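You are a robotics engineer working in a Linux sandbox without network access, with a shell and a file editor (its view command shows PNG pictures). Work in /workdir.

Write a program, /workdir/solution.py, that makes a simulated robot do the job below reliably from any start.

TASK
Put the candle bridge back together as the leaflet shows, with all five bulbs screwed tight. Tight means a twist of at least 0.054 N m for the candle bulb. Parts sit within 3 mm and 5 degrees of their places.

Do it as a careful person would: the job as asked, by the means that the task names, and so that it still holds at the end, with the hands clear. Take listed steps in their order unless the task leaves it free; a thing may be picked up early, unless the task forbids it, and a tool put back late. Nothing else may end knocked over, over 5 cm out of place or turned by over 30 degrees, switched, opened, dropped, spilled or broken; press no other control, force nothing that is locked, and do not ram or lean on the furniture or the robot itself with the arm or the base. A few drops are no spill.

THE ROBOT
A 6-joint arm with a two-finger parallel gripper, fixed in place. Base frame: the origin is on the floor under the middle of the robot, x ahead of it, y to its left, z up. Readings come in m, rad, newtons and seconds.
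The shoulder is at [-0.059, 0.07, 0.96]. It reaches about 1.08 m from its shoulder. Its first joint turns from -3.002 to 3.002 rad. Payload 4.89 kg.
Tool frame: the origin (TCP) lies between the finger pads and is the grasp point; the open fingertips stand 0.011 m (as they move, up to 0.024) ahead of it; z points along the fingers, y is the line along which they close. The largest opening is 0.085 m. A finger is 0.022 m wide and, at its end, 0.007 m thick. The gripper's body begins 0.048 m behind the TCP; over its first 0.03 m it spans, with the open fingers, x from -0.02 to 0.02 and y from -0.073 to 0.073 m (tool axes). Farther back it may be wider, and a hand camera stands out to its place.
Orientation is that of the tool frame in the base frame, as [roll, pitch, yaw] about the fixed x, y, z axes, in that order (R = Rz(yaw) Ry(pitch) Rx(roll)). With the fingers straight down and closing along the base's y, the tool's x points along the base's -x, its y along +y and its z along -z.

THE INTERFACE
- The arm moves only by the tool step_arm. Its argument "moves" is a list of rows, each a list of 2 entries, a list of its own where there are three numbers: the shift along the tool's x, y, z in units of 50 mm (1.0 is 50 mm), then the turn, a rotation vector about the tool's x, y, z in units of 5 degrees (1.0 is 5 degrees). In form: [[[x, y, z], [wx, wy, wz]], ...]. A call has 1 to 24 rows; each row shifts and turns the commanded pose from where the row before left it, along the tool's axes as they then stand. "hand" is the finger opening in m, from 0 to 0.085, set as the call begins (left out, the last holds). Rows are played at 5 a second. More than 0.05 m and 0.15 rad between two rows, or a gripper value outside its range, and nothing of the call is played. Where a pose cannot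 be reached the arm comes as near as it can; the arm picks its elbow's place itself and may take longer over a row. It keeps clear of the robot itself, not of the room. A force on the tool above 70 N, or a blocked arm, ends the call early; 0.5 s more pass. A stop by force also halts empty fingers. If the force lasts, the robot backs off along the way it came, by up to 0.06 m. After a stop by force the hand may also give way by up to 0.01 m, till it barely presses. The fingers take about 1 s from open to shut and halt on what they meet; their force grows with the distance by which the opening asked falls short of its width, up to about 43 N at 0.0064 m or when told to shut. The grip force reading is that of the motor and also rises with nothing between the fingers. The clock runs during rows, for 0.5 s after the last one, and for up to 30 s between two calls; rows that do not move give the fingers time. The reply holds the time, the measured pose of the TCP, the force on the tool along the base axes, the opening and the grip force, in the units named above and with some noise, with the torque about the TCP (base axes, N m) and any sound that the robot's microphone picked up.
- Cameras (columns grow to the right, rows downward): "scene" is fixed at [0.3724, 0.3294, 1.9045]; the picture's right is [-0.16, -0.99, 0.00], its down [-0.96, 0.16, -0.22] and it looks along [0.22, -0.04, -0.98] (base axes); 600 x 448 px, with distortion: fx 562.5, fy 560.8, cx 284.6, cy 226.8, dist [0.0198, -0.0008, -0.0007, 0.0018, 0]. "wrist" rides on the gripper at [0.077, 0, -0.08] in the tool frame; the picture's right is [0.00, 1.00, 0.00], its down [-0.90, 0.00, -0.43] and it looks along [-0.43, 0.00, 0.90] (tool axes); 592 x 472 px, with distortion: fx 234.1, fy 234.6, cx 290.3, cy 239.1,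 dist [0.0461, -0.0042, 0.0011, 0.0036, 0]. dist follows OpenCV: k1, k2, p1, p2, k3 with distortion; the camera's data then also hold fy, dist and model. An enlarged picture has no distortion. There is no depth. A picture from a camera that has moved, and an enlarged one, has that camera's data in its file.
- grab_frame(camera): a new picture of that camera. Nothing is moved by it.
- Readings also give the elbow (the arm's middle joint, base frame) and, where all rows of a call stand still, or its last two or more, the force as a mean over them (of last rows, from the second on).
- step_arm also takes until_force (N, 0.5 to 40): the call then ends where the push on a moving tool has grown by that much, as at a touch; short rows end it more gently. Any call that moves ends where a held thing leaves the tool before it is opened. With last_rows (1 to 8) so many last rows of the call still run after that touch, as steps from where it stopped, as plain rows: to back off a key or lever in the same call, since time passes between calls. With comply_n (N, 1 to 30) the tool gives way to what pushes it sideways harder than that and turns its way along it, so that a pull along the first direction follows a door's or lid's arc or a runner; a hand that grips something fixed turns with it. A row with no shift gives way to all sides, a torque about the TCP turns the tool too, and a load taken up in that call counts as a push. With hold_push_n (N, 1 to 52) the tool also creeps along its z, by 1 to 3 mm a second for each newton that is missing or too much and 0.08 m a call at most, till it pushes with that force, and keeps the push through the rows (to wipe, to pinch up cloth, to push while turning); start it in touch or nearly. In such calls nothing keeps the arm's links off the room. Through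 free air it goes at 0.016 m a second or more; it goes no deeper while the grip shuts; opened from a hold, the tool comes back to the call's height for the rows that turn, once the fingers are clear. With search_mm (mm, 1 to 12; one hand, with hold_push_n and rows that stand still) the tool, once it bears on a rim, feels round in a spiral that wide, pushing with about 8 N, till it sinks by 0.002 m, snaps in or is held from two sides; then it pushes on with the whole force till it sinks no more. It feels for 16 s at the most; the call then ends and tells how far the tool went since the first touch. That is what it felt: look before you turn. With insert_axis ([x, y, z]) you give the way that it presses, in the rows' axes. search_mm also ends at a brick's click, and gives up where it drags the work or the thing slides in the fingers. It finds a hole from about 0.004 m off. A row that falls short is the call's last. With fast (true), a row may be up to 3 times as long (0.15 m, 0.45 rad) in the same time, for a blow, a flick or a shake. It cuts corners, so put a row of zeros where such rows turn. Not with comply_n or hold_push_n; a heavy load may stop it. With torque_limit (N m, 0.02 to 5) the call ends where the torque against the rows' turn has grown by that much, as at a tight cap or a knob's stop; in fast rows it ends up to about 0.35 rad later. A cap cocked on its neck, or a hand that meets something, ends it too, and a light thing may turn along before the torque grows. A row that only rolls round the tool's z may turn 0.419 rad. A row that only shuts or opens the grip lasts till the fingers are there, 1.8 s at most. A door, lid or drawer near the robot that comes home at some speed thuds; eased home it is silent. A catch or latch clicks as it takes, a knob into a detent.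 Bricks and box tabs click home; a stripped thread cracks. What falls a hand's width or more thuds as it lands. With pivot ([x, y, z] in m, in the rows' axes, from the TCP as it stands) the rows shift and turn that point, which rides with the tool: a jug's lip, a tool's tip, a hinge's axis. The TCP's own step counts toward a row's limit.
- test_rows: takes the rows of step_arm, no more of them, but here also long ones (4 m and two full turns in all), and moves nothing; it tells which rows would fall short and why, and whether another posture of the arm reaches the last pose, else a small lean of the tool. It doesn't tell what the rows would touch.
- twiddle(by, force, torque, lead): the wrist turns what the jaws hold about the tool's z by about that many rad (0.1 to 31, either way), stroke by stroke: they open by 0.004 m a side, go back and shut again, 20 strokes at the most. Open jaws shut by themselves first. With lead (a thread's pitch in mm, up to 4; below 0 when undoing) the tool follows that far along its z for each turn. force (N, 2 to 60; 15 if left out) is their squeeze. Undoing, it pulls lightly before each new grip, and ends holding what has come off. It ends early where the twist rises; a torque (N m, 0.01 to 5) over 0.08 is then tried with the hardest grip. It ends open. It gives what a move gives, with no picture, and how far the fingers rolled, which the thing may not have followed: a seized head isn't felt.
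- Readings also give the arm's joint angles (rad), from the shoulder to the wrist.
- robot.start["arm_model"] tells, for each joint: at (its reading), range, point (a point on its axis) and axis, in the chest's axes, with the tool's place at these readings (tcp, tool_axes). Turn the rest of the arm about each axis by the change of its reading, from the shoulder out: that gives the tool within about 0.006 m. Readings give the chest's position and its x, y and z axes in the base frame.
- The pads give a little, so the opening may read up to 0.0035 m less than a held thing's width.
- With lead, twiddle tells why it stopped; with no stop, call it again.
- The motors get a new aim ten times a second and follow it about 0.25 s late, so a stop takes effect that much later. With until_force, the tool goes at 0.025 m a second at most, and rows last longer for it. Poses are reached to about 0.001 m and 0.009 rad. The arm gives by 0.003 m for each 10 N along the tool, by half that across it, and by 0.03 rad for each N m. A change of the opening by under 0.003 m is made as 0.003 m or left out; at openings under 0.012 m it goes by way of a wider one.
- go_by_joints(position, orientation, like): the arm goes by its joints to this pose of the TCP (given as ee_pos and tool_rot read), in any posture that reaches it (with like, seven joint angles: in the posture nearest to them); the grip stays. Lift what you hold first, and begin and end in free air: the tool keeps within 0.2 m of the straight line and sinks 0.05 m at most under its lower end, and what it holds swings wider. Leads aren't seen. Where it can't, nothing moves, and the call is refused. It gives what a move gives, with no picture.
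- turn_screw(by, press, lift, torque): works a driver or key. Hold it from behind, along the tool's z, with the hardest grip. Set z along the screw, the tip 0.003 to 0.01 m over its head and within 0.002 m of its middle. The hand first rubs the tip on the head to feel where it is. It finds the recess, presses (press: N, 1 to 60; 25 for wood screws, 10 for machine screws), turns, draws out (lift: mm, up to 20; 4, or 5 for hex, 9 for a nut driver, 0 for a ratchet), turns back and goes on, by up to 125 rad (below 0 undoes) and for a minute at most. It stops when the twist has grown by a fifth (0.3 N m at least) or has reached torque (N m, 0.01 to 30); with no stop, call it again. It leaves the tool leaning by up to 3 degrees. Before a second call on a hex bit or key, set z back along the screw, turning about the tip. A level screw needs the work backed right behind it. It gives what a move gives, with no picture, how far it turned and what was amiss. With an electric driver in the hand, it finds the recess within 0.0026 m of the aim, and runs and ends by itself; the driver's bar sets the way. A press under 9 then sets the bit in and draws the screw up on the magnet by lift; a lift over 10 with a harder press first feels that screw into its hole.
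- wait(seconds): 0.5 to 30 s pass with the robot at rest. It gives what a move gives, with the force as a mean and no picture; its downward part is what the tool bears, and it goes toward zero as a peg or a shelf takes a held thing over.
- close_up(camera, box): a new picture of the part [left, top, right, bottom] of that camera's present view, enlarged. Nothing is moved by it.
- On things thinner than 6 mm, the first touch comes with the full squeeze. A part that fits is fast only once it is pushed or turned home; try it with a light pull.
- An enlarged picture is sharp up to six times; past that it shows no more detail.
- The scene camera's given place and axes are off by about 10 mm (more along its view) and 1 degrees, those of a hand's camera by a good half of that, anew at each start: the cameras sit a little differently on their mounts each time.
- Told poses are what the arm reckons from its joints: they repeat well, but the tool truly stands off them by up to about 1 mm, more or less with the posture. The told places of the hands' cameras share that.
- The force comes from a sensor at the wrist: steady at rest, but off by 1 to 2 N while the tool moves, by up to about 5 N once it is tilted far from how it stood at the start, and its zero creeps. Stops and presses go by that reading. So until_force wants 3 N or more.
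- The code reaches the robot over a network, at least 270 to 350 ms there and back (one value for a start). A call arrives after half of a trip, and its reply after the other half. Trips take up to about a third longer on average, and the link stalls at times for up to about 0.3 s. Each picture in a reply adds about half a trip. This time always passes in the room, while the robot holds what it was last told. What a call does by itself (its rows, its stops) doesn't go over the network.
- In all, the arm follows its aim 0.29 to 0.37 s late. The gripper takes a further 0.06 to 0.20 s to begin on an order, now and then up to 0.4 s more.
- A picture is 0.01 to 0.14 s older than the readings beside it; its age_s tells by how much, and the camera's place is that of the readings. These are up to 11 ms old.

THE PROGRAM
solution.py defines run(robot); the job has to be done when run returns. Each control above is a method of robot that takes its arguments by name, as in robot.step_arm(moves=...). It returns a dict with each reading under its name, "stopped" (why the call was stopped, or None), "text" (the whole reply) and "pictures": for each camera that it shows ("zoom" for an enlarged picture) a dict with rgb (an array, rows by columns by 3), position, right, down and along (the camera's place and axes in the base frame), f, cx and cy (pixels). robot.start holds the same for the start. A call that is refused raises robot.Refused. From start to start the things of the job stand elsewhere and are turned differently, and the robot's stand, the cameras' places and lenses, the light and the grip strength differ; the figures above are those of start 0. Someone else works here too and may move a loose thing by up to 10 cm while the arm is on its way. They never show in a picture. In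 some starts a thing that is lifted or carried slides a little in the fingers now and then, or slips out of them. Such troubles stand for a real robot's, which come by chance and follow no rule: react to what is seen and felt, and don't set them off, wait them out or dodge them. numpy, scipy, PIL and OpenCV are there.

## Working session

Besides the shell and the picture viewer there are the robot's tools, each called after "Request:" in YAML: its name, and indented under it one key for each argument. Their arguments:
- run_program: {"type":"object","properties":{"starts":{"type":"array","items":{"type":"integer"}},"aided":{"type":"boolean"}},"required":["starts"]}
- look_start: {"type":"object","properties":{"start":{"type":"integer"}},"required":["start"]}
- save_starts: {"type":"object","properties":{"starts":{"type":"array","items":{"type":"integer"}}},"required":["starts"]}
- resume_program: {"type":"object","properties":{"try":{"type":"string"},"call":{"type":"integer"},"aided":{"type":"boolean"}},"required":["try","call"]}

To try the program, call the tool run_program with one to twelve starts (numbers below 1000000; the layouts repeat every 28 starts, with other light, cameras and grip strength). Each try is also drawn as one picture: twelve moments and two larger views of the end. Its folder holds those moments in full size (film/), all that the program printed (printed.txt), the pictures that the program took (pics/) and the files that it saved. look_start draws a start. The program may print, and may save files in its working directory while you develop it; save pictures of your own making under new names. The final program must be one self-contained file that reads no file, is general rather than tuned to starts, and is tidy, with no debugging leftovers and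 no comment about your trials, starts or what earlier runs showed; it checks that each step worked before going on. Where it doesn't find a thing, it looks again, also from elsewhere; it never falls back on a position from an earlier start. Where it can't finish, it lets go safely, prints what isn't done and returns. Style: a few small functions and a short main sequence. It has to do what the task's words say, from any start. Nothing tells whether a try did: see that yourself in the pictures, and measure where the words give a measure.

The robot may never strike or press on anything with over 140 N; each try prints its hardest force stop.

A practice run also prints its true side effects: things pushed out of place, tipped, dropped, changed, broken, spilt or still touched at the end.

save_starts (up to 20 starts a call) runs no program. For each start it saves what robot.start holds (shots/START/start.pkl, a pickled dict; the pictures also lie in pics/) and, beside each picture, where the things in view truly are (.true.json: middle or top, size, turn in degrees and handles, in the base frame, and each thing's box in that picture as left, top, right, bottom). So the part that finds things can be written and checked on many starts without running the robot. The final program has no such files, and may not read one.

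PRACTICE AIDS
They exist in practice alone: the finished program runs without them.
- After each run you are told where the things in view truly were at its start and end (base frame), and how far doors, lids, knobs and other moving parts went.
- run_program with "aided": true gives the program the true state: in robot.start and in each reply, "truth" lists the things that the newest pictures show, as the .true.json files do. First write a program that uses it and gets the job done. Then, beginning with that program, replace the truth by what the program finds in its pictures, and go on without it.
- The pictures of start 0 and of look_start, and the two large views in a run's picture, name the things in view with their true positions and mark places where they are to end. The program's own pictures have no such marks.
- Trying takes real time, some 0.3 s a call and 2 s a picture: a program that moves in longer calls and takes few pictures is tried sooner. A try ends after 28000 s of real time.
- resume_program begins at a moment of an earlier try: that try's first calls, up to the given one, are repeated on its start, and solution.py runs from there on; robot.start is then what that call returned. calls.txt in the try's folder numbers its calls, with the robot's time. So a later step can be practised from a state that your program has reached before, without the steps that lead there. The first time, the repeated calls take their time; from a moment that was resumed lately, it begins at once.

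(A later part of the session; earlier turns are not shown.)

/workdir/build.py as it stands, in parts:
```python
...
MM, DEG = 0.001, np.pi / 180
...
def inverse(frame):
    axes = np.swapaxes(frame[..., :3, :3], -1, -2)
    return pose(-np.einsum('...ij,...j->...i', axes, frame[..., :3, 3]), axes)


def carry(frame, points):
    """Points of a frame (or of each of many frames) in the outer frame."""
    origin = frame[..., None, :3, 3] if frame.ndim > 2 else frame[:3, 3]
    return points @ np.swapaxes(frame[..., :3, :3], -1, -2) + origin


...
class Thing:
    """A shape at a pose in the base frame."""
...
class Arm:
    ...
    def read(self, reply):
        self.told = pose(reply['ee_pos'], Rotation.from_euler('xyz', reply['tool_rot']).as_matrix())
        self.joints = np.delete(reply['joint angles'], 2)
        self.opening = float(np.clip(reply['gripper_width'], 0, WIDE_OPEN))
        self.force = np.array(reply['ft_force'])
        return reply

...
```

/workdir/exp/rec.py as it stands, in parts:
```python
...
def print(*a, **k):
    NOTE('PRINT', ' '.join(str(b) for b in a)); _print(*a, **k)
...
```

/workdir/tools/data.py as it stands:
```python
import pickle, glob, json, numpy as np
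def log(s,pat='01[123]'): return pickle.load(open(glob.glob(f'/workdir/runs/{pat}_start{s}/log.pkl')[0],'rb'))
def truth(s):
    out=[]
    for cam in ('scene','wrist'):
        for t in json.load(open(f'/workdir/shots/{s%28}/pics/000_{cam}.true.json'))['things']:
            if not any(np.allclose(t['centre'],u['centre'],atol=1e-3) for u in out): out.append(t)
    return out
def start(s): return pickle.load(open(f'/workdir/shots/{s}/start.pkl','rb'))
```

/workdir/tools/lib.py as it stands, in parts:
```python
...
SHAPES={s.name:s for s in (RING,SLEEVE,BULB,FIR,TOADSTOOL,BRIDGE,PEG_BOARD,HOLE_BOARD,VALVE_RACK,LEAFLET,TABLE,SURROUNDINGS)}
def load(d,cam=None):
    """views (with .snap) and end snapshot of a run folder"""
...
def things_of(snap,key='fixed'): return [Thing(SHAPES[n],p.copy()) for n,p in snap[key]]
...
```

Request:
run_program:
  starts: [225,226,228,229,230,231,235,237,238,240,244,247]

```text
start 225: the program ran to its end; ended at 2098 s after 627 calls; force stops 0; side effects: none; picture: runs/050_start225/film.png
truly, at the start (base frame, m): candle bridge middle [0.584, 0.247, 0.821], turned -88.0 degrees; drip ring middle [0.554, 0.591, 0.758], turned -42.0 degrees; candle sleeve middle [0.377, 0.459, 0.77], turned 116.0 degrees; drip ring middle [0.688, 0.61, 0.752], turned 127.0 degrees; candle sleeve middle [0.72, 0.528, 0.77], turned -48.0 degrees; drip ring middle [0.709, 0.332, 0.746], turned -135.0 degrees; candle sleeve middle [0.757, 0.498, 0.77], turned 176.0 degrees; drip ring middle [0.456, 0.284, 0.746], turned 47.0 degrees; candle sleeve middle [0.398, 0.36, 0.77], turned 160.0 degrees; drip ring middle [0.446, 0.715, 0.746], turned -123.0 degrees; candle sleeve middle [0.458, 0.658, 0.77], turned 180.0 degrees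; fir tree middle [0.459, 0.108, 0.777], turned -110.0 degrees; toadstool middle [0.416, -0.157, 0.754], turned -169.0 degrees; fir tree middle [0.687, 0.239, 0.777], turned 66.0 degrees; candle bulb middle [0.45, 0.2, 0.748], turned -107.0 degrees; candle bulb middle [0.695, -0.118, 0.748], turned 103.0 degrees
truly, at the end (base frame, m): candle bridge middle [0.584, 0.248, 0.821], turned -88.0 degrees; drip ring middle [0.617, 0.179, 0.818], turned -29.0 degrees; candle sleeve middle [0.612, 0.318, 0.846], turned 113.0 degrees; drip ring middle [0.614, 0.248, 0.845], turned 118.0 degrees; candle sleeve middle [0.614, 0.248, 0.873], turned -52.0 degrees; drip ring middle [0.619, 0.109, 0.791], turned -89.0 degrees; candle sleeve middle [0.617, 0.179, 0.846], turned -179.0 degrees; drip ring middle [0.609, 0.389, 0.791], turned 95.0 degrees; candle sleeve middle [0.61, 0.388, 0.819], turned 162.0 degrees; drip ring middle [0.612, 0.318, 0.818], turned -141.0 degrees; candle sleeve middle [0.62, 0.109, 0.819], turned -177.0 degrees; fir tree middle [0.556, 0.141, 0.785], turned -70.0 degrees; toadstool middle [0.552, 0.246, 0.776], turned -73.0 degrees; fir tree middle [0.549, 0.352, 0.785], turned -79.0 degrees; candle bulb middle [0.609, 0.389, 0.864], turned 84.0 degrees; candle bulb middle [0.614, 0.249, 0.918], turned -32.0 degrees
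drip ring at -140 mm: practice drop
drip ring at -140 mm: the drip ring has slipped out of the fingers
drip ring at +0 mm: the drip ring is not where it was
drip ring at +0 mm: no drip ring is in view
drip ring at +0 mm: practice drop
drip ring at +0 mm: the drip ring has slipped out of the fingers
candle bulb at +70 mm: practice drop
candle bulb at +70 mm: the candle bulb has slipped out of the fingers
candle bulb at +0 mm: practice drop
candle bulb at +0 mm: the candle bulb has slipped out of the fingers
fir tree at -105 mm: practice drop
fir tree at -105 mm: the fir tree has slipped out of the fingers
the candle bridge is together and its bulbs are tight
real 2560 cpu 158 calls 627

start 226: the program ran to its end; ended at 2270 s after 644 calls; force stops 0; side effects: none; picture: runs/050_start226/film.png
truly, at the start (base frame, m): candle bridge middle [0.691, 0.179, 0.821], turned -91.0 degrees; drip ring middle [0.684, 0.642, 0.746], turned 133.0 degrees; candle sleeve middle [0.759, 0.583, 0.77], turned -47.0 degrees; drip ring middle [0.853, 0.462, 0.746], turned 17.0 degrees; candle sleeve middle [0.503, 0.207, 0.77], turned 159.0 degrees; drip ring middle [0.617, 0.403, 0.758], turned -37.0 degrees; candle sleeve middle [0.788, 0.356, 0.77], turned -151.0 degrees; drip ring middle [0.579, 0.236, 0.746], turned -133.0 degrees; candle sleeve middle [0.811, 0.543, 0.77], turned 50.0 degrees; drip ring middle [0.554, 0.316, 0.746], turned 65.0 degrees; candle sleeve middle [0.844, 0.366, 0.77], turned 161.0 degrees; fir tree middle [0.514, 0.063, 0.777], turned 151.0 degrees; toadstool middle [0.828, 0.008, 0.768], turned -22.0 degrees; fir tree middle [0.844, -0.14, 0.777], turned -114.0 degrees; candle bulb middle [0.497, -0.167, 0.748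], turned -100.0 degrees; candle bulb middle [0.604, 0.02, 0.748], turned -139.0 degrees
truly, at the end (base frame, m): candle bridge middle [0.691, 0.179, 0.821], turned -92.0 degrees; drip ring middle [0.723, 0.249, 0.818], turned 120.0 degrees; candle sleeve middle [0.723, 0.248, 0.846], turned -50.0 degrees; drip ring middle [0.717, 0.039, 0.791], turned 81.0 degrees; candle sleeve middle [0.725, 0.319, 0.819], turned 176.0 degrees; drip ring middle [0.72, 0.109, 0.818], turned -27.0 degrees; candle sleeve middle [0.719, 0.109, 0.846], turned -155.0 degrees; drip ring middle [0.722, 0.179, 0.845], turned 54.0 degrees; candle sleeve middle [0.717, 0.039, 0.819], turned 16.0 degrees; drip ring middle [0.724, 0.319, 0.791], turned 67.0 degrees; candle sleeve middle [0.721, 0.179, 0.873], turned 176.0 degrees; fir tree middle [0.657, 0.075, 0.785], turned -177.0 degrees; toadstool middle [0.659, 0.18, 0.776], turned 99.0 degrees; fir tree middle [0.662, 0.285, 0.785], turned -14.0 degrees; candle bulb middle [0.723, 0.249, 0.891], turned 40.0 degrees; candle bulb middle [0.719, 0.109, 0.891], turned 17.0 degrees
drip ring at +70 mm: practice drop
drip ring at +70 mm: the drip ring has slipped out of the fingers
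candle sleeve at -140 mm: practice drop
candle sleeve at -140 mm: the candle sleeve has slipped out of the fingers
candle sleeve at +70 mm: practice drop
candle sleeve at +70 mm: the candle sleeve has slipped out of the fingers
candle bulb at +70 mm: practice drop
candle bulb at +70 mm: the candle bulb has slipped out of the fingers
fir tree at -105 mm: practice drop
fir tree at -105 mm: the fir tree has slipped out of the fingers
the candle bridge is together and its bulbs are tight
real 2582 cpu 132 calls 644

start 228: the program ran to its end; ended at 2202 s after 654 calls; force stops 0; side effects: none; picture: runs/050_start228/film.png
truly, at the start (base frame, m): candle bridge middle [0.657, 0.16, 0.821], turned -91.0 degrees; drip ring middle [0.436, 0.169, 0.746], turned 137.0 degrees; candle sleeve middle [0.553, 0.422, 0.782], turned -138.0 degrees; drip ring middle [0.532, 0.231, 0.746], turned 98.0 degrees; candle sleeve middle [0.513, 0.437, 0.782], turned -129.0 degrees; drip ring middle [0.603, 0.603, 0.746], turned 168.0 degrees; candle sleeve middle [0.566, 0.301, 0.77], turned -56.0 degrees; drip ring middle [0.502, 0.589, 0.746], turned -57.0 degrees; candle sleeve middle [0.629, 0.368, 0.77], turned 28.0 degrees; drip ring middle [0.713, 0.588, 0.746], turned 149.0 degrees; candle sleeve middle [0.503, 0.361, 0.77], turned 10.0 degrees; fir tree middle [0.465, -0.165, 0.777], turned 107.0 degrees; toadstool middle [0.552, -0.002, 0.768], turned 118.0 degrees; fir tree middle [0.554, 0.067, 0.777], turned -31.0 degrees; candle bulb middle [0.427, 0.055, 0.748], turned 159.0 degrees; candle bulb middle [0.421, 0.008, 0.748], turned -34.0 degrees
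truly, at the end (base frame, m): candle bridge middle [0.657, 0.16, 0.821], turned -91.0 degrees; drip ring middle [0.689, 0.229, 0.818], turned 107.0 degrees; candle sleeve middle [0.687, 0.159, 0.873], turned -136.0 degrees; drip ring middle [0.69, 0.299, 0.791], turned 97.0 degrees; candle sleeve middle [0.685, 0.089, 0.846], turned -127.0 degrees; drip ring middle [0.687, 0.159, 0.845], turned 122.0 degrees; candle sleeve middle [0.684, 0.019, 0.819], turned -78.0 degrees; drip ring middle [0.684, 0.019, 0.791], turned -17.0 degrees; candle sleeve middle [0.69, 0.3, 0.819], turned 29.0 degrees; drip ring middle [0.685, 0.09, 0.818], turned 139.0 degrees; candle sleeve middle [0.689, 0.229, 0.846], turned 20.0 degrees; fir tree middle [0.623, 0.055, 0.785], turned -80.0 degrees; toadstool middle [0.625, 0.161, 0.776], turned 176.0 degrees; fir tree middle [0.627, 0.265, 0.785], turned 32.0 degrees; candle bulb middle [0.686, 0.089, 0.891], turned -72.0 degrees; candle bulb middle [0.684, 0.02, 0.864], turned 171.0 degrees
drip ring at -140 mm: practice drop
drip ring at -140 mm: the drip ring has slipped out of the fingers
drip ring at -70 mm: practice drop
drip ring at -70 mm: the drip ring has slipped out of the fingers
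drip ring at +70 mm: practice drop
drip ring at +70 mm: the drip ring has slipped out of the fingers
drip ring at +0 mm: practice drop
drip ring at +0 mm: the drip ring has slipped out of the fingers
candle sleeve at -70 mm: practice drop
candle sleeve at -70 mm: the candle sleeve has slipped out of the fingers
candle bulb at -140 mm: practice drop
candle bulb at -140 mm: the candle bulb has slipped out of the fingers
candle bulb at +140 mm: practice drop
candle bulb at +140 mm: the candle bulb has slipped out of the fingers
the candle bridge is together and its bulbs are tight
real 2587 cpu 156 calls 654

start 229: the program ran to its end; ended at 2271 s after 646 calls; force stops 0; side effects: bridge tree on the floor; picture: runs/050_start229/film.png
truly, at the start (base frame, m): candle bridge middle [0.694, 0.259, 0.821], turned -93.0 degrees; candle sleeve middle [0.49, 0.537, 0.77], turned 35.0 degrees; drip ring middle [0.492, 0.381, 0.746], turned 125.0 degrees; candle sleeve middle [0.551, 0.402, 0.77], turned -74.0 degrees; candle sleeve middle [0.81, 0.512, 0.77], turned 154.0 degrees; drip ring middle [0.818, 0.421, 0.746], turned 107.0 degrees; candle sleeve middle [0.508, 0.47, 0.77], turned 154.0 degrees; candle sleeve middle [0.64, 0.484, 0.77], turned 39.0 degrees; fir tree middle [0.5, -0.102, 0.777], turned 15.0 degrees; toadstool middle [0.516, 0.134, 0.768], turned -12.0 degrees; fir tree middle [0.94, 0.004, 0.777], turned 125.0 degrees; candle bulb middle [0.851, 0.044, 0.748], turned -109.0 degrees; candle bulb middle [0.543, -0.1, 0.748], turned -3.0 degrees; candle bulb middle [0.55, 0.216, 0.748], turned -156.0 degrees; candle bulb middle [0.557, 0.268, 0.748], turned 128.0 degrees; candle bulb middle [0.827, 0.088, 0.748],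 turned 73.0 degrees
truly, at the end (base frame, m): candle bridge middle [0.694, 0.259, 0.821], turned -93.0 degrees; drip ring middle [0.724, 0.257, 0.845], turned -71.0 degrees; candle sleeve middle [0.724, 0.258, 0.873], turned 27.0 degrees; drip ring middle [0.729, 0.327, 0.818], turned 66.0 degrees; candle sleeve middle [0.716, 0.118, 0.819], turned -69.0 degrees; drip ring middle [0.715, 0.118, 0.791], turned 111.0 degrees; candle sleeve middle [0.72, 0.188, 0.846], turned 132.0 degrees; drip ring middle [0.732, 0.397, 0.791], turned 85.0 degrees; candle sleeve middle [0.728, 0.327, 0.846], turned 151.0 degrees; drip ring middle [0.72, 0.187, 0.818], turned -126.0 degrees; candle sleeve middle [0.733, 0.398, 0.819], turned 34.0 degrees; fir tree middle [0.321, 0.111, 0.015], turned -98.0 degrees; toadstool middle [0.516, 0.134, 0.768], turned -12.0 degrees; fir tree middle [0.668, 0.366, 0.785], turned -130.0 degrees; candle bulb middle [0.732, 0.397, 0.864], turned 108.0 degrees; candle bulb middle [0.724, 0.257, 0.918], turned -135.0 degrees
drip ring at -140 mm: practice drop
drip ring at -140 mm: the drip ring has slipped out of the fingers
drip ring at -70 mm: practice drop
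drip ring at -70 mm: the drip ring has slipped out of the fingers
candle bulb at +0 mm: practice drop
candle bulb at +0 mm: the fir tree has slipped out of the fingers
fir tree at +105 mm: no fir tree is in view
fir tree at +105 mm: no fir tree is in view
fir tree at +105 mm: no fir tree is in view
fir tree at +105 mm: no fir tree is in view
fir tree at +105 mm: no fir tree is in view
fir tree at +105 mm: no fir tree is in view
giving up on the fir tree at +105 mm
not done: fir tree at +105 mm, toadstool at +0 mm
real 2522 cpu 208 calls 646

start 230: the program ran to its end; ended at 1808 s after 478 calls; force stops 0; side effects: none; picture: runs/050_start230/film.png
truly, at the start (base frame, m): candle bridge middle [0.645, 0.099, 0.821], turned -171.0 degrees; drip ring middle [0.855, 0.512, 0.746], turned -100.0 degrees; candle sleeve middle [0.793, 0.338, 0.77], turned -170.0 degrees; drip ring middle [0.709, 0.599, 0.746], turned 132.0 degrees; candle sleeve middle [0.711, 0.287, 0.77], turned 163.0 degrees; drip ring middle [0.714, 0.381, 0.752], turned 42.0 degrees; candle sleeve middle [0.76, 0.315, 0.77], turned -100.0 degrees; drip ring middle [0.495, 0.327, 0.746], turned -109.0 degrees; candle sleeve middle [0.86, 0.415, 0.77], turned -81.0 degrees; drip ring middle [0.53, 0.236, 0.746], turned -93.0 degrees; candle sleeve middle [0.639, 0.284, 0.77], turned 144.0 degrees; fir tree middle [0.495, -0.073, 0.777], turned -102.0 degrees; toadstool middle [0.942, -0.107, 0.754], turned -80.0 degrees; fir tree middle [0.715, -0.191, 0.777], turned 154.0 degrees; candle bulb middle [0.473, -0.177, 0.748], turned -11.0 degrees; candle bulb middle [0.484, -0.028, 0.748], turned -65.0 degrees
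truly, at the end (base frame, m): candle bridge middle [0.646, 0.098, 0.821], turned -171.0 degrees; drip ring middle [0.72, 0.08, 0.818], turned -119.0 degrees; candle sleeve middle [0.582, 0.057, 0.846], turned 169.0 degrees; drip ring middle [0.582, 0.057, 0.818], turned 133.0 degrees; candle sleeve middle [0.72, 0.079, 0.846], turned 160.0 degrees; drip ring middle [0.651, 0.068, 0.845], turned 146.0 degrees; candle sleeve middle [0.65, 0.069, 0.873], turned 114.0 degrees; drip ring middle [0.513, 0.045, 0.791], turned -171.0 degrees; candle sleeve middle [0.513, 0.045, 0.819], turned -81.0 degrees; drip ring middle [0.788, 0.091, 0.791], turned -86.0 degrees; candle sleeve middle [0.789, 0.091, 0.819], turned 143.0 degrees; fir tree middle [0.744, 0.147, 0.785], turned 83.0 degrees; toadstool middle [0.64, 0.129, 0.776], turned 23.0 degrees; fir tree middle [0.537, 0.112, 0.785], turned 156.0 degrees; candle bulb middle [0.789, 0.091, 0.864], turned 74.0 degrees; candle bulb middle [0.582, 0.057, 0.891], turned 87.0 degrees
drip ring at -140 mm: practice drop
drip ring at -140 mm: the drip ring has slipped out of the fingers
candle sleeve at +0 mm: practice drop
candle sleeve at +0 mm: the candle sleeve has slipped out of the fingers
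the candle bridge is together and its bulbs are tight
real 2255 cpu 105 calls 478

start 231: the program ran to its end; ended at 2031 s after 603 calls; force stops 0; side effects: none; picture: runs/050_start231/film.png
truly, at the start (base frame, m): candle bridge middle [0.75, 0.273, 0.821], turned -92.0 degrees; drip ring middle [0.609, 0.44, 0.746], turned -176.0 degrees; candle sleeve middle [0.589, 0.662, 0.77], turned 112.0 degrees; drip ring middle [0.522, 0.372, 0.746], turned -24.0 degrees; candle sleeve middle [0.618, 0.549, 0.782], turned -101.0 degrees; drip ring middle [0.882, 0.671, 0.746], turned -9.0 degrees; candle sleeve middle [0.503, 0.488, 0.77], turned 146.0 degrees; drip ring middle [0.616, 0.335, 0.746], turned 29.0 degrees; candle sleeve middle [0.685, 0.48, 0.77], turned -166.0 degrees; drip ring middle [0.849, 0.517, 0.746], turned -14.0 degrees; candle sleeve middle [0.535, 0.665, 0.77], turned 15.0 degrees; fir tree middle [0.645, 0.11, 0.777], turned -99.0 degrees; toadstool middle [0.481, 0.102, 0.768], turned -104.0 degrees; fir tree middle [0.512, 0.213, 0.777], turned 97.0 degrees; candle bulb middle [0.635, 0.183, 0.748], turned 11.0 degrees; candle bulb middle [0.593, 0.185, 0.748], turned 20.0 degrees
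truly, at the end (base frame, m): candle bridge middle [0.75, 0.273, 0.821], turned -92.0 degrees; drip ring middle [0.782, 0.342, 0.818], turned 173.0 degrees; candle sleeve middle [0.78, 0.272, 0.873], turned 117.0 degrees; drip ring middle [0.776, 0.132, 0.791], turned -34.0 degrees; candle sleeve middle [0.776, 0.133, 0.819], turned -105.0 degrees; drip ring middle [0.78, 0.272, 0.845], turned -5.0 degrees; candle sleeve middle [0.783, 0.342, 0.846], turned 149.0 degrees; drip ring middle [0.784, 0.412, 0.791], turned 118.0 degrees; candle sleeve middle [0.784, 0.412, 0.819], turned -161.0 degrees; drip ring middle [0.778, 0.202, 0.818], turned -72.0 degrees; candle sleeve middle [0.778, 0.202, 0.846], turned 5.0 degrees; fir tree middle [0.715, 0.169, 0.785], turned 10.0 degrees; toadstool middle [0.718, 0.274, 0.776], turned -178.0 degrees; fir tree middle [0.721, 0.379, 0.785], turned 174.0 degrees; candle bulb middle [0.778, 0.202, 0.891], turned 174.0 degrees; candle bulb middle [0.78, 0.272, 0.918], turned -80.0 degrees
drip ring at +70 mm: practice drop
drip ring at +70 mm: the drip ring has slipped out of the fingers
drip ring at +0 mm: practice drop
drip ring at +0 mm: the drip ring has slipped out of the fingers
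candle sleeve at +0 mm: practice drop
candle sleeve at +0 mm: the candle sleeve has slipped out of the fingers
candle bulb at -140 mm: practice drop
candle bulb at -140 mm: the candle bulb has slipped out of the fingers
candle bulb at +70 mm: practice drop
candle bulb at +70 mm: the candle bulb has slipped out of the fingers
toadstool at +0 mm: practice drop
toadstool at +0 mm: the toadstool has slipped out of the fingers
the candle bridge is together and its bulbs are tight
real 2429 cpu 131 calls 603

start 235: the program ran to its end; ended at 2640 s after 814 calls; force stops 0; side effects: bridge toadstool on the floor; picture: runs/050_start235/film.png
truly, at the start (base frame, m): candle bridge middle [0.491, 0.244, 0.821], turned -115.0 degrees; drip ring middle [0.672, 0.192, 0.746], turned -174.0 degrees; candle sleeve middle [0.713, 0.582, 0.77], turned 43.0 degrees; drip ring middle [0.497, 0.721, 0.746], turned 90.0 degrees; candle sleeve middle [0.402, 0.539, 0.77], turned 9.0 degrees; drip ring middle [0.424, 0.632, 0.746], turned -58.0 degrees; candle sleeve middle [0.599, 0.548, 0.782], turned 135.0 degrees; drip ring middle [0.724, 0.649, 0.746], turned -105.0 degrees; candle sleeve middle [0.608, 0.653, 0.77], turned -122.0 degrees; drip ring middle [0.54, 0.654, 0.746], turned 173.0 degrees; candle sleeve middle [0.439, 0.515, 0.782], turned 6.0 degrees; fir tree middle [0.651, -0.167, 0.764], turned 1.0 degrees; toadstool middle [0.485, -0.152, 0.768], turned -91.0 degrees; fir tree middle [0.389, -0.125, 0.777], turned -173.0 degrees; candle bulb middle [0.556, 0.024, 0.748], turned -178.0 degrees; candle bulb middle [0.668, 0.107, 0.748], turned 112.0 degrees
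truly, at the end (base frame, m): candle bridge middle [0.491, 0.244, 0.821], turned -116.0 degrees; drip ring middle [0.578, 0.358, 0.791], turned 137.0 degrees; drip ring middle [0.548, 0.295, 0.818], turned 63.0 degrees; candle sleeve middle [0.488, 0.168, 0.846], turned 3.0 degrees; drip ring middle [0.518, 0.231, 0.845], turned -56.0 degrees; candle sleeve middle [0.548, 0.294, 0.846], turned 130.0 degrees; drip ring middle [0.457, 0.105, 0.791], turned -134.0 degrees; candle sleeve middle [0.579, 0.357, 0.819], turned -125.0 degrees; drip ring middle [0.488, 0.169, 0.818], turned 76.0 degrees; candle sleeve middle [0.518, 0.231, 0.873], turned 15.0 degrees; fir tree middle [0.416, 0.164, 0.785], turned 57.0 degrees; toadstool middle [0.224, -0.273, 0.027], turned -101.0 degrees; fir tree middle [0.507, 0.353, 0.785], turned -142.0 degrees; candle bulb middle [0.518, 0.231, 0.918], turned -46.0 degrees; candle bulb middle [0.578, 0.358, 0.864], turned 169.0 degrees; candle bulb middle [0.548, 0.295, 0.891], turned 144.0 degrees
drip ring at +140 mm: practice drop
drip ring at +140 mm: the drip ring has slipped out of the fingers
drip ring at -70 mm: practice drop
drip ring at -70 mm: the drip ring has slipped out of the fingers
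drip ring at +70 mm: practice drop
drip ring at +70 mm: the drip ring has slipped out of the fingers
candle sleeve at +70 mm: practice drop
candle sleeve at +70 mm: the candle sleeve has slipped out of the fingers
candle bulb at +140 mm: practice drop
candle bulb at +140 mm: stopped in row 2: the held thing left the tool; the commanded pose is now the measured one
candle bulb at +140 mm: the candle bulb has slipped out of the fingers
candle bulb at -70 mm: the candle bulb is not where it was
candle bulb at +70 mm: practice drop
candle bulb at +70 mm: the candle bulb has slipped out of the fingers
fir tree at -105 mm: practice drop
fir tree at -105 mm: the fir tree has slipped out of the fingers
toadstool at +0 mm: practice drop
toadstool at +0 mm: the toadstool has slipped out of the fingers
toadstool at +0 mm: no toadstool is in view
toadstool at +0 mm: no toadstool is in view
toadstool at +0 mm: no toadstool is in view
toadstool at +0 mm: no toadstool is in view
toadstool at +0 mm: no toadstool is in view
giving up on the toadstool at +0 mm
not done: toadstool at +0 mm
real 2891 cpu 224 calls 814

start 237: the program ran to its end; ended at 2583 s after 738 calls; force stops 0; side effects: none; picture: runs/050_start237/film.png
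truly, at the start (base frame, m): candle bridge middle [0.714, 0.246, 0.821], turned -91.0 degrees; drip ring middle [0.507, 0.636, 0.746], turned -42.0 degrees; candle sleeve middle [0.475, 0.435, 0.77], turned 121.0 degrees; drip ring middle [0.582, 0.649, 0.746], turned 172.0 degrees; candle sleeve middle [0.667, 0.57, 0.782], turned 118.0 degrees; drip ring middle [0.597, 0.306, 0.746], turned -63.0 degrees; candle sleeve middle [0.579, 0.396, 0.77], turned -73.0 degrees; drip ring middle [0.716, 0.692, 0.746], turned -36.0 degrees; candle sleeve middle [0.538, 0.526, 0.782], turned -152.0 degrees; drip ring middle [0.785, 0.527, 0.758], turned -14.0 degrees; candle sleeve middle [0.706, 0.515, 0.782], turned -21.0 degrees; fir tree middle [0.551, 0.046, 0.777], turned -12.0 degrees; toadstool middle [0.855, -0.157, 0.768], turned -26.0 degrees; fir tree middle [0.569, 0.157, 0.777], turned -176.0 degrees; candle bulb middle [0.856, -0.058, 0.748], turned -84.0 degrees; candle bulb middle [0.58, 0.216, 0.748], turned -59.0 degrees
truly, at the end (base frame, m): candle bridge middle [0.719, 0.239, 0.821], turned -91.0 degrees; drip ring middle [0.745, 0.098, 0.791], turned -21.0 degrees; candle sleeve middle [0.745, 0.098, 0.819], turned 121.0 degrees; drip ring middle [0.749, 0.238, 0.845], turned 36.0 degrees; candle sleeve middle [0.749, 0.238, 0.873], turned 126.0 degrees; drip ring middle [0.747, 0.168, 0.818], turned -108.0 degrees; candle sleeve middle [0.747, 0.168, 0.846], turned -65.0 degrees; drip ring middle [0.751, 0.378, 0.791], turned -11.0 degrees; candle sleeve middle [0.749, 0.308, 0.846], turned -153.0 degrees; drip ring middle [0.75, 0.308, 0.818], turned -15.0 degrees; candle sleeve middle [0.751, 0.378, 0.819], turned -32.0 degrees; fir tree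 middle [0.685, 0.134, 0.785], turned 100.0 degrees; toadstool middle [0.686, 0.24, 0.776], turned 5.0 degrees; fir tree middle [0.689, 0.345, 0.785], turned -67.0 degrees; candle bulb middle [0.749, 0.238, 0.918], turned 157.0 degrees; candle bulb middle [0.751, 0.378, 0.864], turned 162.0 degrees
drip ring at -140 mm: practice drop
drip ring at -140 mm: the drip ring has slipped out of the fingers
drip ring at +140 mm: practice drop
drip ring at +140 mm: the drip ring has slipped out of the fingers
drip ring at +70 mm: practice drop
drip ring at +70 mm: the drip ring has slipped out of the fingers
drip ring at +0 mm: practice drop
drip ring at +0 mm: the drip ring has slipped out of the fingers
candle sleeve at +0 mm: practice drop
candle sleeve at +0 mm: the candle sleeve has slipped out of the fingers
candle sleeve at +0 mm: no candle sleeve is in view
candle sleeve at +0 mm: no candle sleeve is in view
candle bulb at -140 mm: practice drop
candle bulb at -140 mm: the candle bulb has slipped out of the fingers
the candle bridge is together and its bulbs are tight
real 2999 cpu 232 calls 738

start 238: the program ran to its end; ended at 1386 s after 500 calls; force stops 0; side effects: bridge sleeve on the floor; picture: runs/050_start238/film.png
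truly, at the start (base frame, m): candle bridge middle [0.698, 0.278, 0.821], turned -92.0 degrees; drip ring middle [0.557, 0.156, 0.746], turned -173.0 degrees; candle sleeve middle [0.597, 0.701, 0.77], turned 32.0 degrees; drip ring middle [0.513, 0.434, 0.746], turned -74.0 degrees; candle sleeve middle [0.839, 0.486, 0.749], turned 5.0 degrees; drip ring middle [0.772, 0.652, 0.758], turned 53.0 degrees; candle sleeve middle [0.544, 0.67, 0.782], turned -79.0 degrees; drip ring middle [0.837, 0.357, 0.746], turned 175.0 degrees; candle sleeve middle [0.778, 0.577, 0.782], turned 160.0 degrees; drip ring middle [0.699, 0.573, 0.758], turned 85.0 degrees; candle sleeve middle [0.863, 0.549, 0.77], turned 93.0 degrees; fir tree middle [0.479, 0.223, 0.777], turned 164.0 degrees; toadstool middle [0.827, -0.007, 0.768], turned 104.0 degrees; fir tree middle [0.494, 0.052, 0.777], turned -138.0 degrees; candle bulb middle [0.618, 0.354, 0.747], turned -117.0 degrees; candle bulb middle [0.476, -0.02, 0.748], turned 101.0 degrees
truly, at the end (base frame, m): candle bridge middle [0.698, 0.278, 0.821], turned -92.0 degrees; drip ring middle [0.734, 0.417, 0.791], turned -161.0 degrees; drip ring middle [0.731, 0.347, 0.818], turned -78.0 degrees; candle sleeve middle [0.733, 0.418, 0.819], turned 55.0 degrees; drip ring middle [0.727, 0.277, 0.845], turned 50.0 degrees; candle sleeve middle [0.731, 0.347, 0.846], turned -83.0 degrees; drip ring middle [0.723, 0.137, 0.791], turned 173.0 degrees; candle sleeve middle [0.722, 0.137, 0.819], turned 165.0 degrees; drip ring middle [0.726, 0.207, 0.818], turned 119.0 degrees; candle sleeve middle [0.725, 0.207, 0.846], turned -100.0 degrees; fir tree middle [0.479, 0.223, 0.777], turned 164.0 degrees; toadstool middle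 [0.827, -0.007, 0.768], turned 104.0 degrees; fir tree middle [0.494, 0.052, 0.777], turned -138.0 degrees; candle bulb middle [0.618, 0.354, 0.747], turned -117.0 degrees; candle bulb middle [0.476, -0.02, 0.748], turned 101.0 degrees; candle bulb middle [0.794, 0.2, 0.748], turned -146.0 degrees
drip ring at -70 mm: practice drop
drip ring at -70 mm: the drip ring has slipped out of the fingers
candle sleeve at -140 mm: practice drop
candle sleeve at -140 mm: the candle sleeve has slipped out of the fingers
candle sleeve at +140 mm: practice drop
candle sleeve at +140 mm: the candle sleeve has slipped out of the fingers
candle sleeve at +70 mm: practice drop
candle sleeve at +70 mm: the candle sleeve has slipped out of the fingers
candle sleeve at +0 mm: no candle sleeve is in view
candle sleeve at +0 mm: no candle sleeve is in view
candle sleeve at +0 mm: no candle sleeve is in view
candle sleeve at +0 mm: no candle sleeve is in view
candle sleeve at +0 mm: no candle sleeve is in view
candle sleeve at +0 mm: no candle sleeve is in view
giving up on the candle sleeve at +0 mm
not done: candle sleeve at +0 mm, candle bulb at -140 mm, candle bulb at +140 mm, candle bulb at -70 mm, candle bulb at +70 mm, candle bulb at +0 mm, fir tree at -105 mm, fir tree at +105 mm, toadstool at +0 mm
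real 1420 cpu 238 calls 500

start 240: the program ran to its end; ended at 2513 s after 764 calls; force stops 0; side effects: none; picture: runs/050_start240/film.png
truly, at the start (base frame, m): candle bridge middle [0.659, 0.125, 0.821], turned -92.0 degrees; drip ring middle [0.478, 0.126, 0.746], turned -18.0 degrees; candle sleeve middle [0.5, 0.259, 0.77], turned 110.0 degrees; drip ring middle [0.662, 0.493, 0.758], turned 152.0 degrees; candle sleeve middle [0.684, 0.323, 0.763], turned 165.0 degrees; drip ring middle [0.744, 0.374, 0.753], turned 126.0 degrees; candle sleeve middle [0.765, 0.26, 0.77], turned 55.0 degrees; drip ring middle [0.502, 0.318, 0.746], turned -68.0 degrees; candle sleeve middle [0.781, 0.319, 0.77], turned -72.0 degrees; drip ring middle [0.869, 0.483, 0.746], turned 79.0 degrees; candle sleeve middle [0.616, 0.368, 0.782], turned -166.0 degrees; fir tree middle [0.568, -0.25, 0.777], turned -171.0 degrees; toadstool middle [0.55, 0.142, 0.768], turned -76.0 degrees; fir tree middle [0.439, 0.026, 0.777], turned -63.0 degrees; candle bulb middle [0.779, -0.067, 0.748], turned 104.0 degrees; candle bulb middle [0.531, 0.066, 0.748], turned -2.0 degrees
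truly, at the end (base frame, m): candle bridge middle [0.659, 0.129, 0.821], turned -91.0 degrees; drip ring middle [0.687, 0.057, 0.818], turned -114.0 degrees; candle sleeve middle [0.69, 0.198, 0.846], turned 106.0 degrees; drip ring middle [0.689, 0.127, 0.845], turned 43.0 degrees; candle sleeve middle [0.689, 0.127, 0.873], turned -128.0 degrees; drip ring middle [0.691, 0.197, 0.818], turned 55.0 degrees; candle sleeve middle [0.692, 0.268, 0.819], turned 41.0 degrees; drip ring middle [0.685, -0.012, 0.791], turned -36.0 degrees; candle sleeve middle [0.687, 0.058, 0.846], turned -71.0 degrees; drip ring middle [0.692, 0.267, 0.791], turned -21.0 degrees; candle sleeve middle [0.685, -0.012, 0.819], turned -160.0 degrees; fir tree middle [0.624, 0.025, 0.785], turned 125.0 degrees; toadstool middle [0.627, 0.13, 0.776], turned -49.0 degrees; fir tree middle [0.63, 0.235, 0.785], turned 100.0 degrees; candle bulb middle [0.686, -0.012, 0.864], turned -105.0 degrees; candle bulb middle [0.693, 0.268, 0.864], turned 161.0 degrees
drip ring at -140 mm: practice drop
drip ring at -140 mm: the drip ring has slipped out of the fingers
drip ring at +70 mm: practice drop
drip ring at +70 mm: the drip ring has slipped out of the fingers
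drip ring at +70 mm: it is not home and is put in anew
drip ring at +70 mm: the fingers did not get hold of the drip ring
drip ring at +0 mm: practice drop
drip ring at +0 mm: the drip ring has slipped out of the fingers
drip ring at +0 mm: the drip ring is not where it was
candle sleeve at -70 mm: practice drop
candle sleeve at -70 mm: the candle sleeve has slipped out of the fingers
fir tree at +105 mm: no fir tree is in view
fir tree at +105 mm: no fir tree is in view
the candle bridge is together and its bulbs are tight
real 3052 cpu 228 calls 764

start 244: the program ran to its end; ended at 2286 s after 645 calls; force stops 0; side effects: none; picture: runs/050_start244/film.png
truly, at the start (base frame, m): candle bridge middle [0.23, 0.645, 0.821], turned 180.0 degrees; drip ring middle [0.661, 0.748, 0.746], turned 15.0 degrees; candle sleeve middle [0.434, 0.772, 0.782], turned -157.0 degrees; drip ring middle [0.243, 0.864, 0.746], turned 11.0 degrees; candle sleeve middle [0.654, 0.554, 0.77], turned 138.0 degrees; drip ring middle [0.435, 0.541, 0.758], turned 147.0 degrees; candle sleeve middle [0.441, 0.882, 0.77], turned -67.0 degrees; drip ring middle [0.342, 0.797, 0.746], turned -41.0 degrees; candle sleeve middle [0.38, 0.505, 0.77], turned -89.0 degrees; drip ring middle [0.251, 0.525, 0.746], turned 67.0 degrees; candle sleeve middle [0.609, 0.531, 0.77], turned -127.0 degrees; fir tree middle [-0.085, 0.878, 0.777], turned -57.0 degrees; toadstool middle [0.27, 0.799, 0.768], turned 135.0 degrees; fir tree middle [-0.158, 0.59, 0.755], turned 4.0 degrees; candle bulb middle [0.029, 0.594, 0.748], turned 83.0 degrees; candle bulb middle [-0.116, 0.547, 0.748], turned 5.0 degrees
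truly, at the end (base frame, m): candle bridge middle [0.23, 0.642, 0.821], turned 180.0 degrees; drip ring middle [0.23, 0.612, 0.845], turned 20.0 degrees; candle sleeve middle [0.089, 0.613, 0.819], turned -157.0 degrees; drip ring middle [0.089, 0.613, 0.791], turned -57.0 degrees; candle sleeve middle [0.23, 0.612, 0.873], turned 143.0 degrees; drip ring middle [0.16, 0.613, 0.818], turned 98.0 degrees; candle sleeve middle [0.369, 0.611, 0.819], turned 15.0 degrees; drip ring middle [0.299, 0.612, 0.818], turned -86.0 degrees; candle sleeve middle [0.299, 0.612, 0.846], turned -91.0 degrees; drip ring middle [0.369, 0.612, 0.791], turned 4.0 degrees; candle sleeve middle [0.16, 0.612, 0.846], turned -127.0 degrees; fir tree middle [0.335, 0.674, 0.785], turned 173.0 degrees; toadstool middle [0.23, 0.674, 0.776], turned -146.0 degrees; fir tree middle [0.125, 0.675, 0.785], turned -49.0 degrees; candle bulb middle [0.229, 0.612, 0.918], turned 38.0 degrees; candle bulb middle [0.299, 0.612, 0.891], turned -102.0 degrees
drip ring at +140 mm: practice drop
drip ring at +140 mm: the drip ring has slipped out of the fingers
candle bulb at -70 mm: practice drop
candle bulb at -70 mm: the candle bulb has slipped out of the fingers
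fir tree at +105 mm: practice drop
fir tree at +105 mm: the fir tree has slipped out of the fingers
the candle bridge is together and its bulbs are tight
real 2547 cpu 143 calls 645

start 247: the program ran to its end; ended at 2285 s after 674 calls; force stops 0; side effects: none; picture: runs/050_start247/film.png
truly, at the start (base frame, m): candle bridge middle [0.512, 0.277, 0.821], turned 73.0 degrees; drip ring middle [0.674, 0.712, 0.746], turned 141.0 degrees; candle sleeve middle [0.462, 0.69, 0.749], turned -7.0 degrees; drip ring middle [0.46, 0.522, 0.758], turned 159.0 degrees; candle sleeve middle [0.655, 0.643, 0.782], turned 150.0 degrees; drip ring middle [0.396, 0.516, 0.75], turned 18.0 degrees; candle sleeve middle [0.736, 0.54, 0.77], turned -157.0 degrees; drip ring middle [0.765, 0.456, 0.746], turned 130.0 degrees; candle sleeve middle [0.638, 0.498, 0.782], turned 163.0 degrees; drip ring middle [0.83, 0.61, 0.746], turned -141.0 degrees; candle sleeve middle [0.727, 0.359, 0.77], turned -116.0 degrees; fir tree middle [0.383, 0.047, 0.777], turned -95.0 degrees; toadstool middle [0.713, 0.144, 0.768], turned -133.0 degrees; fir tree middle [0.391, -0.012, 0.777], turned -10.0 degrees; candle bulb middle [0.501, 0.079, 0.748], turned -16.0 degrees; candle bulb middle [0.722, -0.023, 0.748], turned 148.0 degrees
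truly, at the end (base frame, m): candle bridge middle [0.51, 0.277, 0.821], turned 73.0 degrees; drip ring middle [0.441, 0.152, 0.791], turned 148.0 degrees; candle sleeve middle [0.481, 0.286, 0.873], turned 24.0 degrees; drip ring middle [0.502, 0.353, 0.818], turned 151.0 degrees; candle sleeve middle [0.522, 0.42, 0.819], turned 152.0 degrees; drip ring middle [0.481, 0.286, 0.845], turned 20.0 degrees; candle sleeve middle [0.501, 0.353, 0.846], turned 75.0 degrees; drip ring middle [0.462, 0.219, 0.818], turned -148.0 degrees; candle sleeve middle [0.441, 0.153, 0.819], turned 166.0 degrees; drip ring middle [0.522, 0.42, 0.791], turned -123.0 degrees; candle sleeve middle [0.461, 0.219, 0.846], turned -115.0 degrees; fir tree middle [0.511, 0.168, 0.785], turned -94.0 degrees; toadstool middle [0.54, 0.268, 0.776], turned 52.0 degrees; fir tree middle [0.571, 0.369, 0.785], turned -50.0 degrees; candle bulb middle [0.481, 0.286, 0.918], turned 159.0 degrees; candle bulb middle [0.522, 0.42, 0.864], turned 105.0 degrees
drip ring at -140 mm: practice drop
drip ring at -140 mm: the drip ring has slipped out of the fingers
drip ring at +70 mm: practice drop
drip ring at +70 mm: the drip ring has slipped out of the fingers
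drip ring at +0 mm: practice drop
drip ring at +0 mm: the drip ring has slipped out of the fingers
drip ring at +0 mm: the drip ring is not in its seat
candle sleeve at -140 mm: practice drop
candle sleeve at -140 mm: the candle sleeve has slipped out of the fingers
the candle bridge is together and its bulbs are tight
real 2704 cpu 170 calls 674
```

```bash
cd /workdir && cat /tmp/all.out | tail -n +13 | cut -c1-260; cat > /tmp/n2.py <<'E'
exec(open('/workdir/tools/lib.py').read())
for d in sorted(os.listdir('/workdir/runs')):
    if not d.startswith('050'): continue
    L=pickle.load(open(f'/workdir/runs/{d}/log.pkl','rb')); T=things_of(L[-1][1]); table=T[5]
    out=[]
    for n in L:
        if n[0]=='note' and n[1]=='SABOTAGE':
            p=Thing(SHAPES[n[3][0][0]],n[3][0][1]); q=carry(inverse(table.pose),p.middle)/MM
            out.append('%s %d,%d,%d'%(p.shape.name.split()[-1],*q))
    print(d[9:],' | '.join(out))
E
python3 /tmp/n2.py; grep -hE "inspect <ring [^>]*t1[0-9][0-9]>" runs/050_*/notes.txt | cut -c1-150
```

```text
G 40
10 40 [5, 2, 1, 5, 5] truth 15 miss [] extra [('fir tree', [0.83, 0.42, 0.04])] []
12 40 [5, 2, 1, 5, 5] truth 15 miss [('toadstool', [0.524, -0.151, 0.768])] extra [('toadstool', [0.88, 0.0, 0.01])] []
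looking again: a board is not in view
looking again: a board is not in view
looking again: a board is not in view
19 40 FAIL Trouble('the work place was not recognised')
21 40 [5, 2, 1, 5, 5] truth 15 miss [] extra [] ['hole -0.03 0.68']
25 40 [5, 2, 1, 5, 4] truth 15 miss [] extra [] []
G 185
0 185 [5, 2, 1, 4, 5] truth 15 miss [('sleeve', [0.645, 0.502, 0.782])] extra [] []
2 185 [5, 2, 1, 5, 4] truth 15 miss [('bulb', [0.497, -0.167, 0.748])] extra [] []
4 185 [5, 2, 1, 3, 5] truth 15 miss [('sleeve', [0.553, 0.422, 0.782]), ('sleeve', [0.513, 0.437, 0.782])] extra [] []
8 185 [5, 2, 1, 5, 4] truth 15 miss [] extra [] []
9 185 [5, 2, 1, 4, 5] truth 15 miss [('sleeve', [0.504, 0.458, 0.749])] extra [] []
10 185 FAIL Trouble('a board is not in view')
11 185 [5, 2, 1, 4, 5] truth 15 miss [('sleeve', [0.599, 0.548, 0.782])] extra [] []
12 185 [5, 2, 1, 5, 6] truth 15 miss [('toadstool', [0.524, -0.151, 0.768])] extra [('toadstool', [0.88, 0.01, 0.01]), ('bulb', [0.69, 0.03, 0.01]), ('bulb', [0.69, 0.29, 0.01]), ('bulb', [0.75, 0.15, 0.01]), ('bulb', [0.86, 0.02, 0.02])] []
13 185 [5, 2, 1, 4, 5] truth 15 miss [('sleeve', [0.538, 0.526, 0.782])] extra [] []
15 185 [5, 2, 1, 3, 6] truth 15 miss [('sleeve', [0.652, 0.518, 0.782]), ('sleeve', [0.745, 0.627, 0.749])] extra [('bulb', [0.6, 0.12, 0.01]), ('bulb', [0.47, 0.35, 0.01]), ('bulb', [0.14, 0.34, 0.01]), ('bulb', [0.79, 0.01, 0.01])] []
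17 185 [5, 2, 1, 4, 5] truth 15 miss [('sleeve', [0.712, 0.503, 0.782])] extra [] []
18 185 [5, 2, 1, 3, 5] truth 15 miss [('sleeve', [0.623, 0.514, 0.782]), ('sleeve', [0.576, 0.557, 0.782])] extra [] []
21 185 [5, 2, 1, 5, 5] truth 15 miss [] extra [] ['hole 0.03 0.50']
24 185 [6, 2, 1, 5, 5] truth 15 miss [] extra [('ring', [0.71, 0.48, 0.02])] []
25 185 [5, 2, 1, 4, 5] truth 15 miss [('sleeve', [0.385, 0.577, 0.782])] extra [] []
26 185 [6, 2, 1, 5, 5] truth 15 miss [] extra [('ring', [0.59, 0.2, 0.0])] []
27 185 [6, 2, 1, 5, 5] truth 15 miss [] extra [('ring', [1.07, 0.02, 0.03])] []
225 ring 388,257,176 | ring 527,263,232 | bulb 713,271,206 | bulb 569,299,249 | tree 457,194,125
226 ring 593,246,200 | sleeve 506,87,156 | sleeve 555,324,186 | bulb 476,106,86 | tree 535,175,97
228 ring 495,131,125 | ring 293,275,146 | ring 638,282,162 | ring 400,297,153 | sleeve 419,204,165 | bulb 437,265,169 | bulb 697,391,175
229 ring 337,322,123 | ring 499,276,163 | tree 867,78,118
230 ring 636,335,176 | sleeve 632,218,242
231 ring 421,410,162 | ring 270,422,146 | sleeve 554,327,214 | bulb 573,324,226 | bulb 621,332,215 | toadstool 701,78,108
235 ring 581,184,189 | ring 482,196,162 | ring 623,220,197 | sleeve 333,122,183 | bulb 671,106,156 | bulb 686,274,88 | tree 644,122,240 | toadstool 703,73,222
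237 ring 424,237,136 | ring 600,298,216 | ring 425,238,195 | ring 448,217,216 | sleeve 494,293,242 | bulb 453,364,203
238 ring 400,109,106 | sleeve 277,410,149 | sleeve 332,265,178 | sleeve 382,250,152
240 ring 505,181,126 | ring 589,293,199 | ring 575,374,150 | sleeve 424,133,128
244 ring 566,168,123 | bulb 503,307,193 | tree 679,226,213
247 ring 523,328,168 | ring 332,122,117 | ring 540,131,190 | sleeve 542,287,189
v54 c143 inspect <ring [561 109 746] t180> [<ring [561 109 746] t180> <tree [513  63 777] t0>] []
v82 c212 inspect <ring [818 189 746] t180> [<ring [818 189 746] t180>] []
v93 c241 inspect <ring [727  97 757] t139> [<ring [727  97 758] t140>] []
v96 c248 inspect <ring [727  97 758] t140> [<ring [727  97 757] t141>] []
v68 c176 inspect <ring [396 517 746] t180> [<ring [395 516 750] t15>] []
v82 c211 inspect <ring [384 327 746] t180> [<ring [384 327 746] t180>] []
```

```bash
cd /workdir && f() { grep -E " (survey|SABOTAGE|PRINT|inspect|aside|sweep|drag) " runs/050_start$1/notes.txt | python3 -c "
import sys,re
for l in sys.stdin:
    v=int(l.split()[0][1:])
    if $2<=v<=$3:
        if ' survey ' in l: l=' '.join(l.split()[:4])+' '+' '.join(re.findall(r'<$4[^>]*>',l))
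        print(l.strip()[:170])
"; }; grep -n "no candle sleeve\|no fir\|not in its seat\|not home" runs/050_start2{37,40,47}/notes.txt | cut -c1-110; f 237 120 200 sleeve; echo; f 240 210 270 tree;  grep " survey " runs/050_start240/notes.txt | python3 -c "
import sys,re
for l in sys.stdin: print(l.split()[:4],re.findall(r'<tree[^>]*>',l))"
```

```text
runs/050_start237/notes.txt:209:v138 c364 PRINT candle sleeve at +0 mm: no candle sleeve is in view
runs/050_start237/notes.txt:220:v155 c398 PRINT candle sleeve at +0 mm: no candle sleeve is in view
runs/050_start240/notes.txt:99:v70 c179 PRINT drip ring at +70 mm: it is not home and is put in anew
runs/050_start240/notes.txt:383:v232 c671 PRINT fir tree at +105 mm: no fir tree is in view
runs/050_start240/notes.txt:394:v243 c692 PRINT fir tree at +105 mm: no fir tree is in view
runs/050_start247/notes.txt:139:v93 c249 PRINT drip ring at +0 mm: the drip ring is not in its seat
v120 c316 inspect <sleeve [579 396 770] t0> [<sleeve [579 396 769] t0>] []
v126 c333 inspect <sleeve [667 571 781] t0> [<sleeve [667 570 782] t0>] []
v127 c340 SABOTAGE <sleeve [746 283 982] t0> 8 10 (-36.49 31.49 242.07)
v127 c342 PRINT candle sleeve at +0 mm: practice drop
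v127 c343 PRINT candle sleeve at +0 mm: the candle sleeve has slipped out of the fingers
v135 c359 survey False
v138 c364 PRINT candle sleeve at +0 mm: no candle sleeve is in view
v152 c393 survey True
v155 c398 PRINT candle sleeve at +0 mm: no candle sleeve is in view
v169 c427 survey True <sleeve [746 294 866] t18>
v174 c436 inspect <sleeve [746 294 866] t18> [<sleeve [746 294 866] t18>] [<sleeve [746 294 866] t18>]
v180 c453 inspect <bulb [856 -58 747] t90> [<bulb [856 -58 747] t90>] []
v181 c460 SABOTAGE <bulb [816 323 944] t13> 18 24 (-79.25 101.03 203.88)
v181 c462 PRINT candle bulb at -140 mm: practice drop
v181 c463 PRINT candle bulb at -140 mm: the candle bulb has slipped out of the fingers
v189 c479 survey False
v194 c488 inspect <bulb [580 216 747] t88> [<tree [570 158 777] t0> <bulb [580 216 747] t89>] []

v216 c616 inspect <bulb [725 -46 747] t89> [<bulb [725 -46 747] t90>] []
v217 c624 aside <bulb [493 238 747] t90> stopped in row 10: FORCE (0.12 0.02 0.05) (-0.10 -0.50 2.60)
v219 c630 inspect <bulb [493 238 747] t90> [<bulb [493 238 748] t90>] []
v228 c657 inspect <tree [439  27 776] t0> [<tree [439  27 777] t0>] []
v232 c671 PRINT fir tree at +105 mm: no fir tree is in view
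v240 c687 survey False
v243 c692 PRINT fir tree at +105 mm: no fir tree is in view
v257 c721 survey True <tree [ 568 -249  777] t1>
v262 c730 inspect <tree [ 568 -249  777] t1> [<tree [ 568 -249  777] t0>] []
v268 c747 inspect <toadstool [550 143 767] t0> [<toadstool [550 143 768] t0>] []
['v25', 'c63', 'survey', 'False'] ['<tree [438  27 776] t2>', '<tree [ 569 -249  777] t0>']
['v59', 'c153', 'survey', 'False'] ['<tree [439  27 776] t1>']
['v88', 'c232', 'survey', 'False'] ['<tree [439  27 777] t0>', '<tree [ 569 -249  777] t0>']
['v126', 'c341', 'survey', 'False'] ['<tree [439  27 776] t0>']
['v186', 'c532', 'survey', 'False'] ['<tree [439  27 777] t0>', '<tree [ 569 -249  777] t0>']
['v196', 'c557', 'survey', 'False'] ['<tree [439  27 777] t1>', '<tree [ 569 -249  776] t2>']
['v206', 'c585', 'survey', 'False'] ['<tree [439  27 776] t0>']
['v240', 'c687', 'survey', 'False'] []
['v257', 'c721', 'survey', 'True'] ['<tree [ 568 -249  777] t1>']
```

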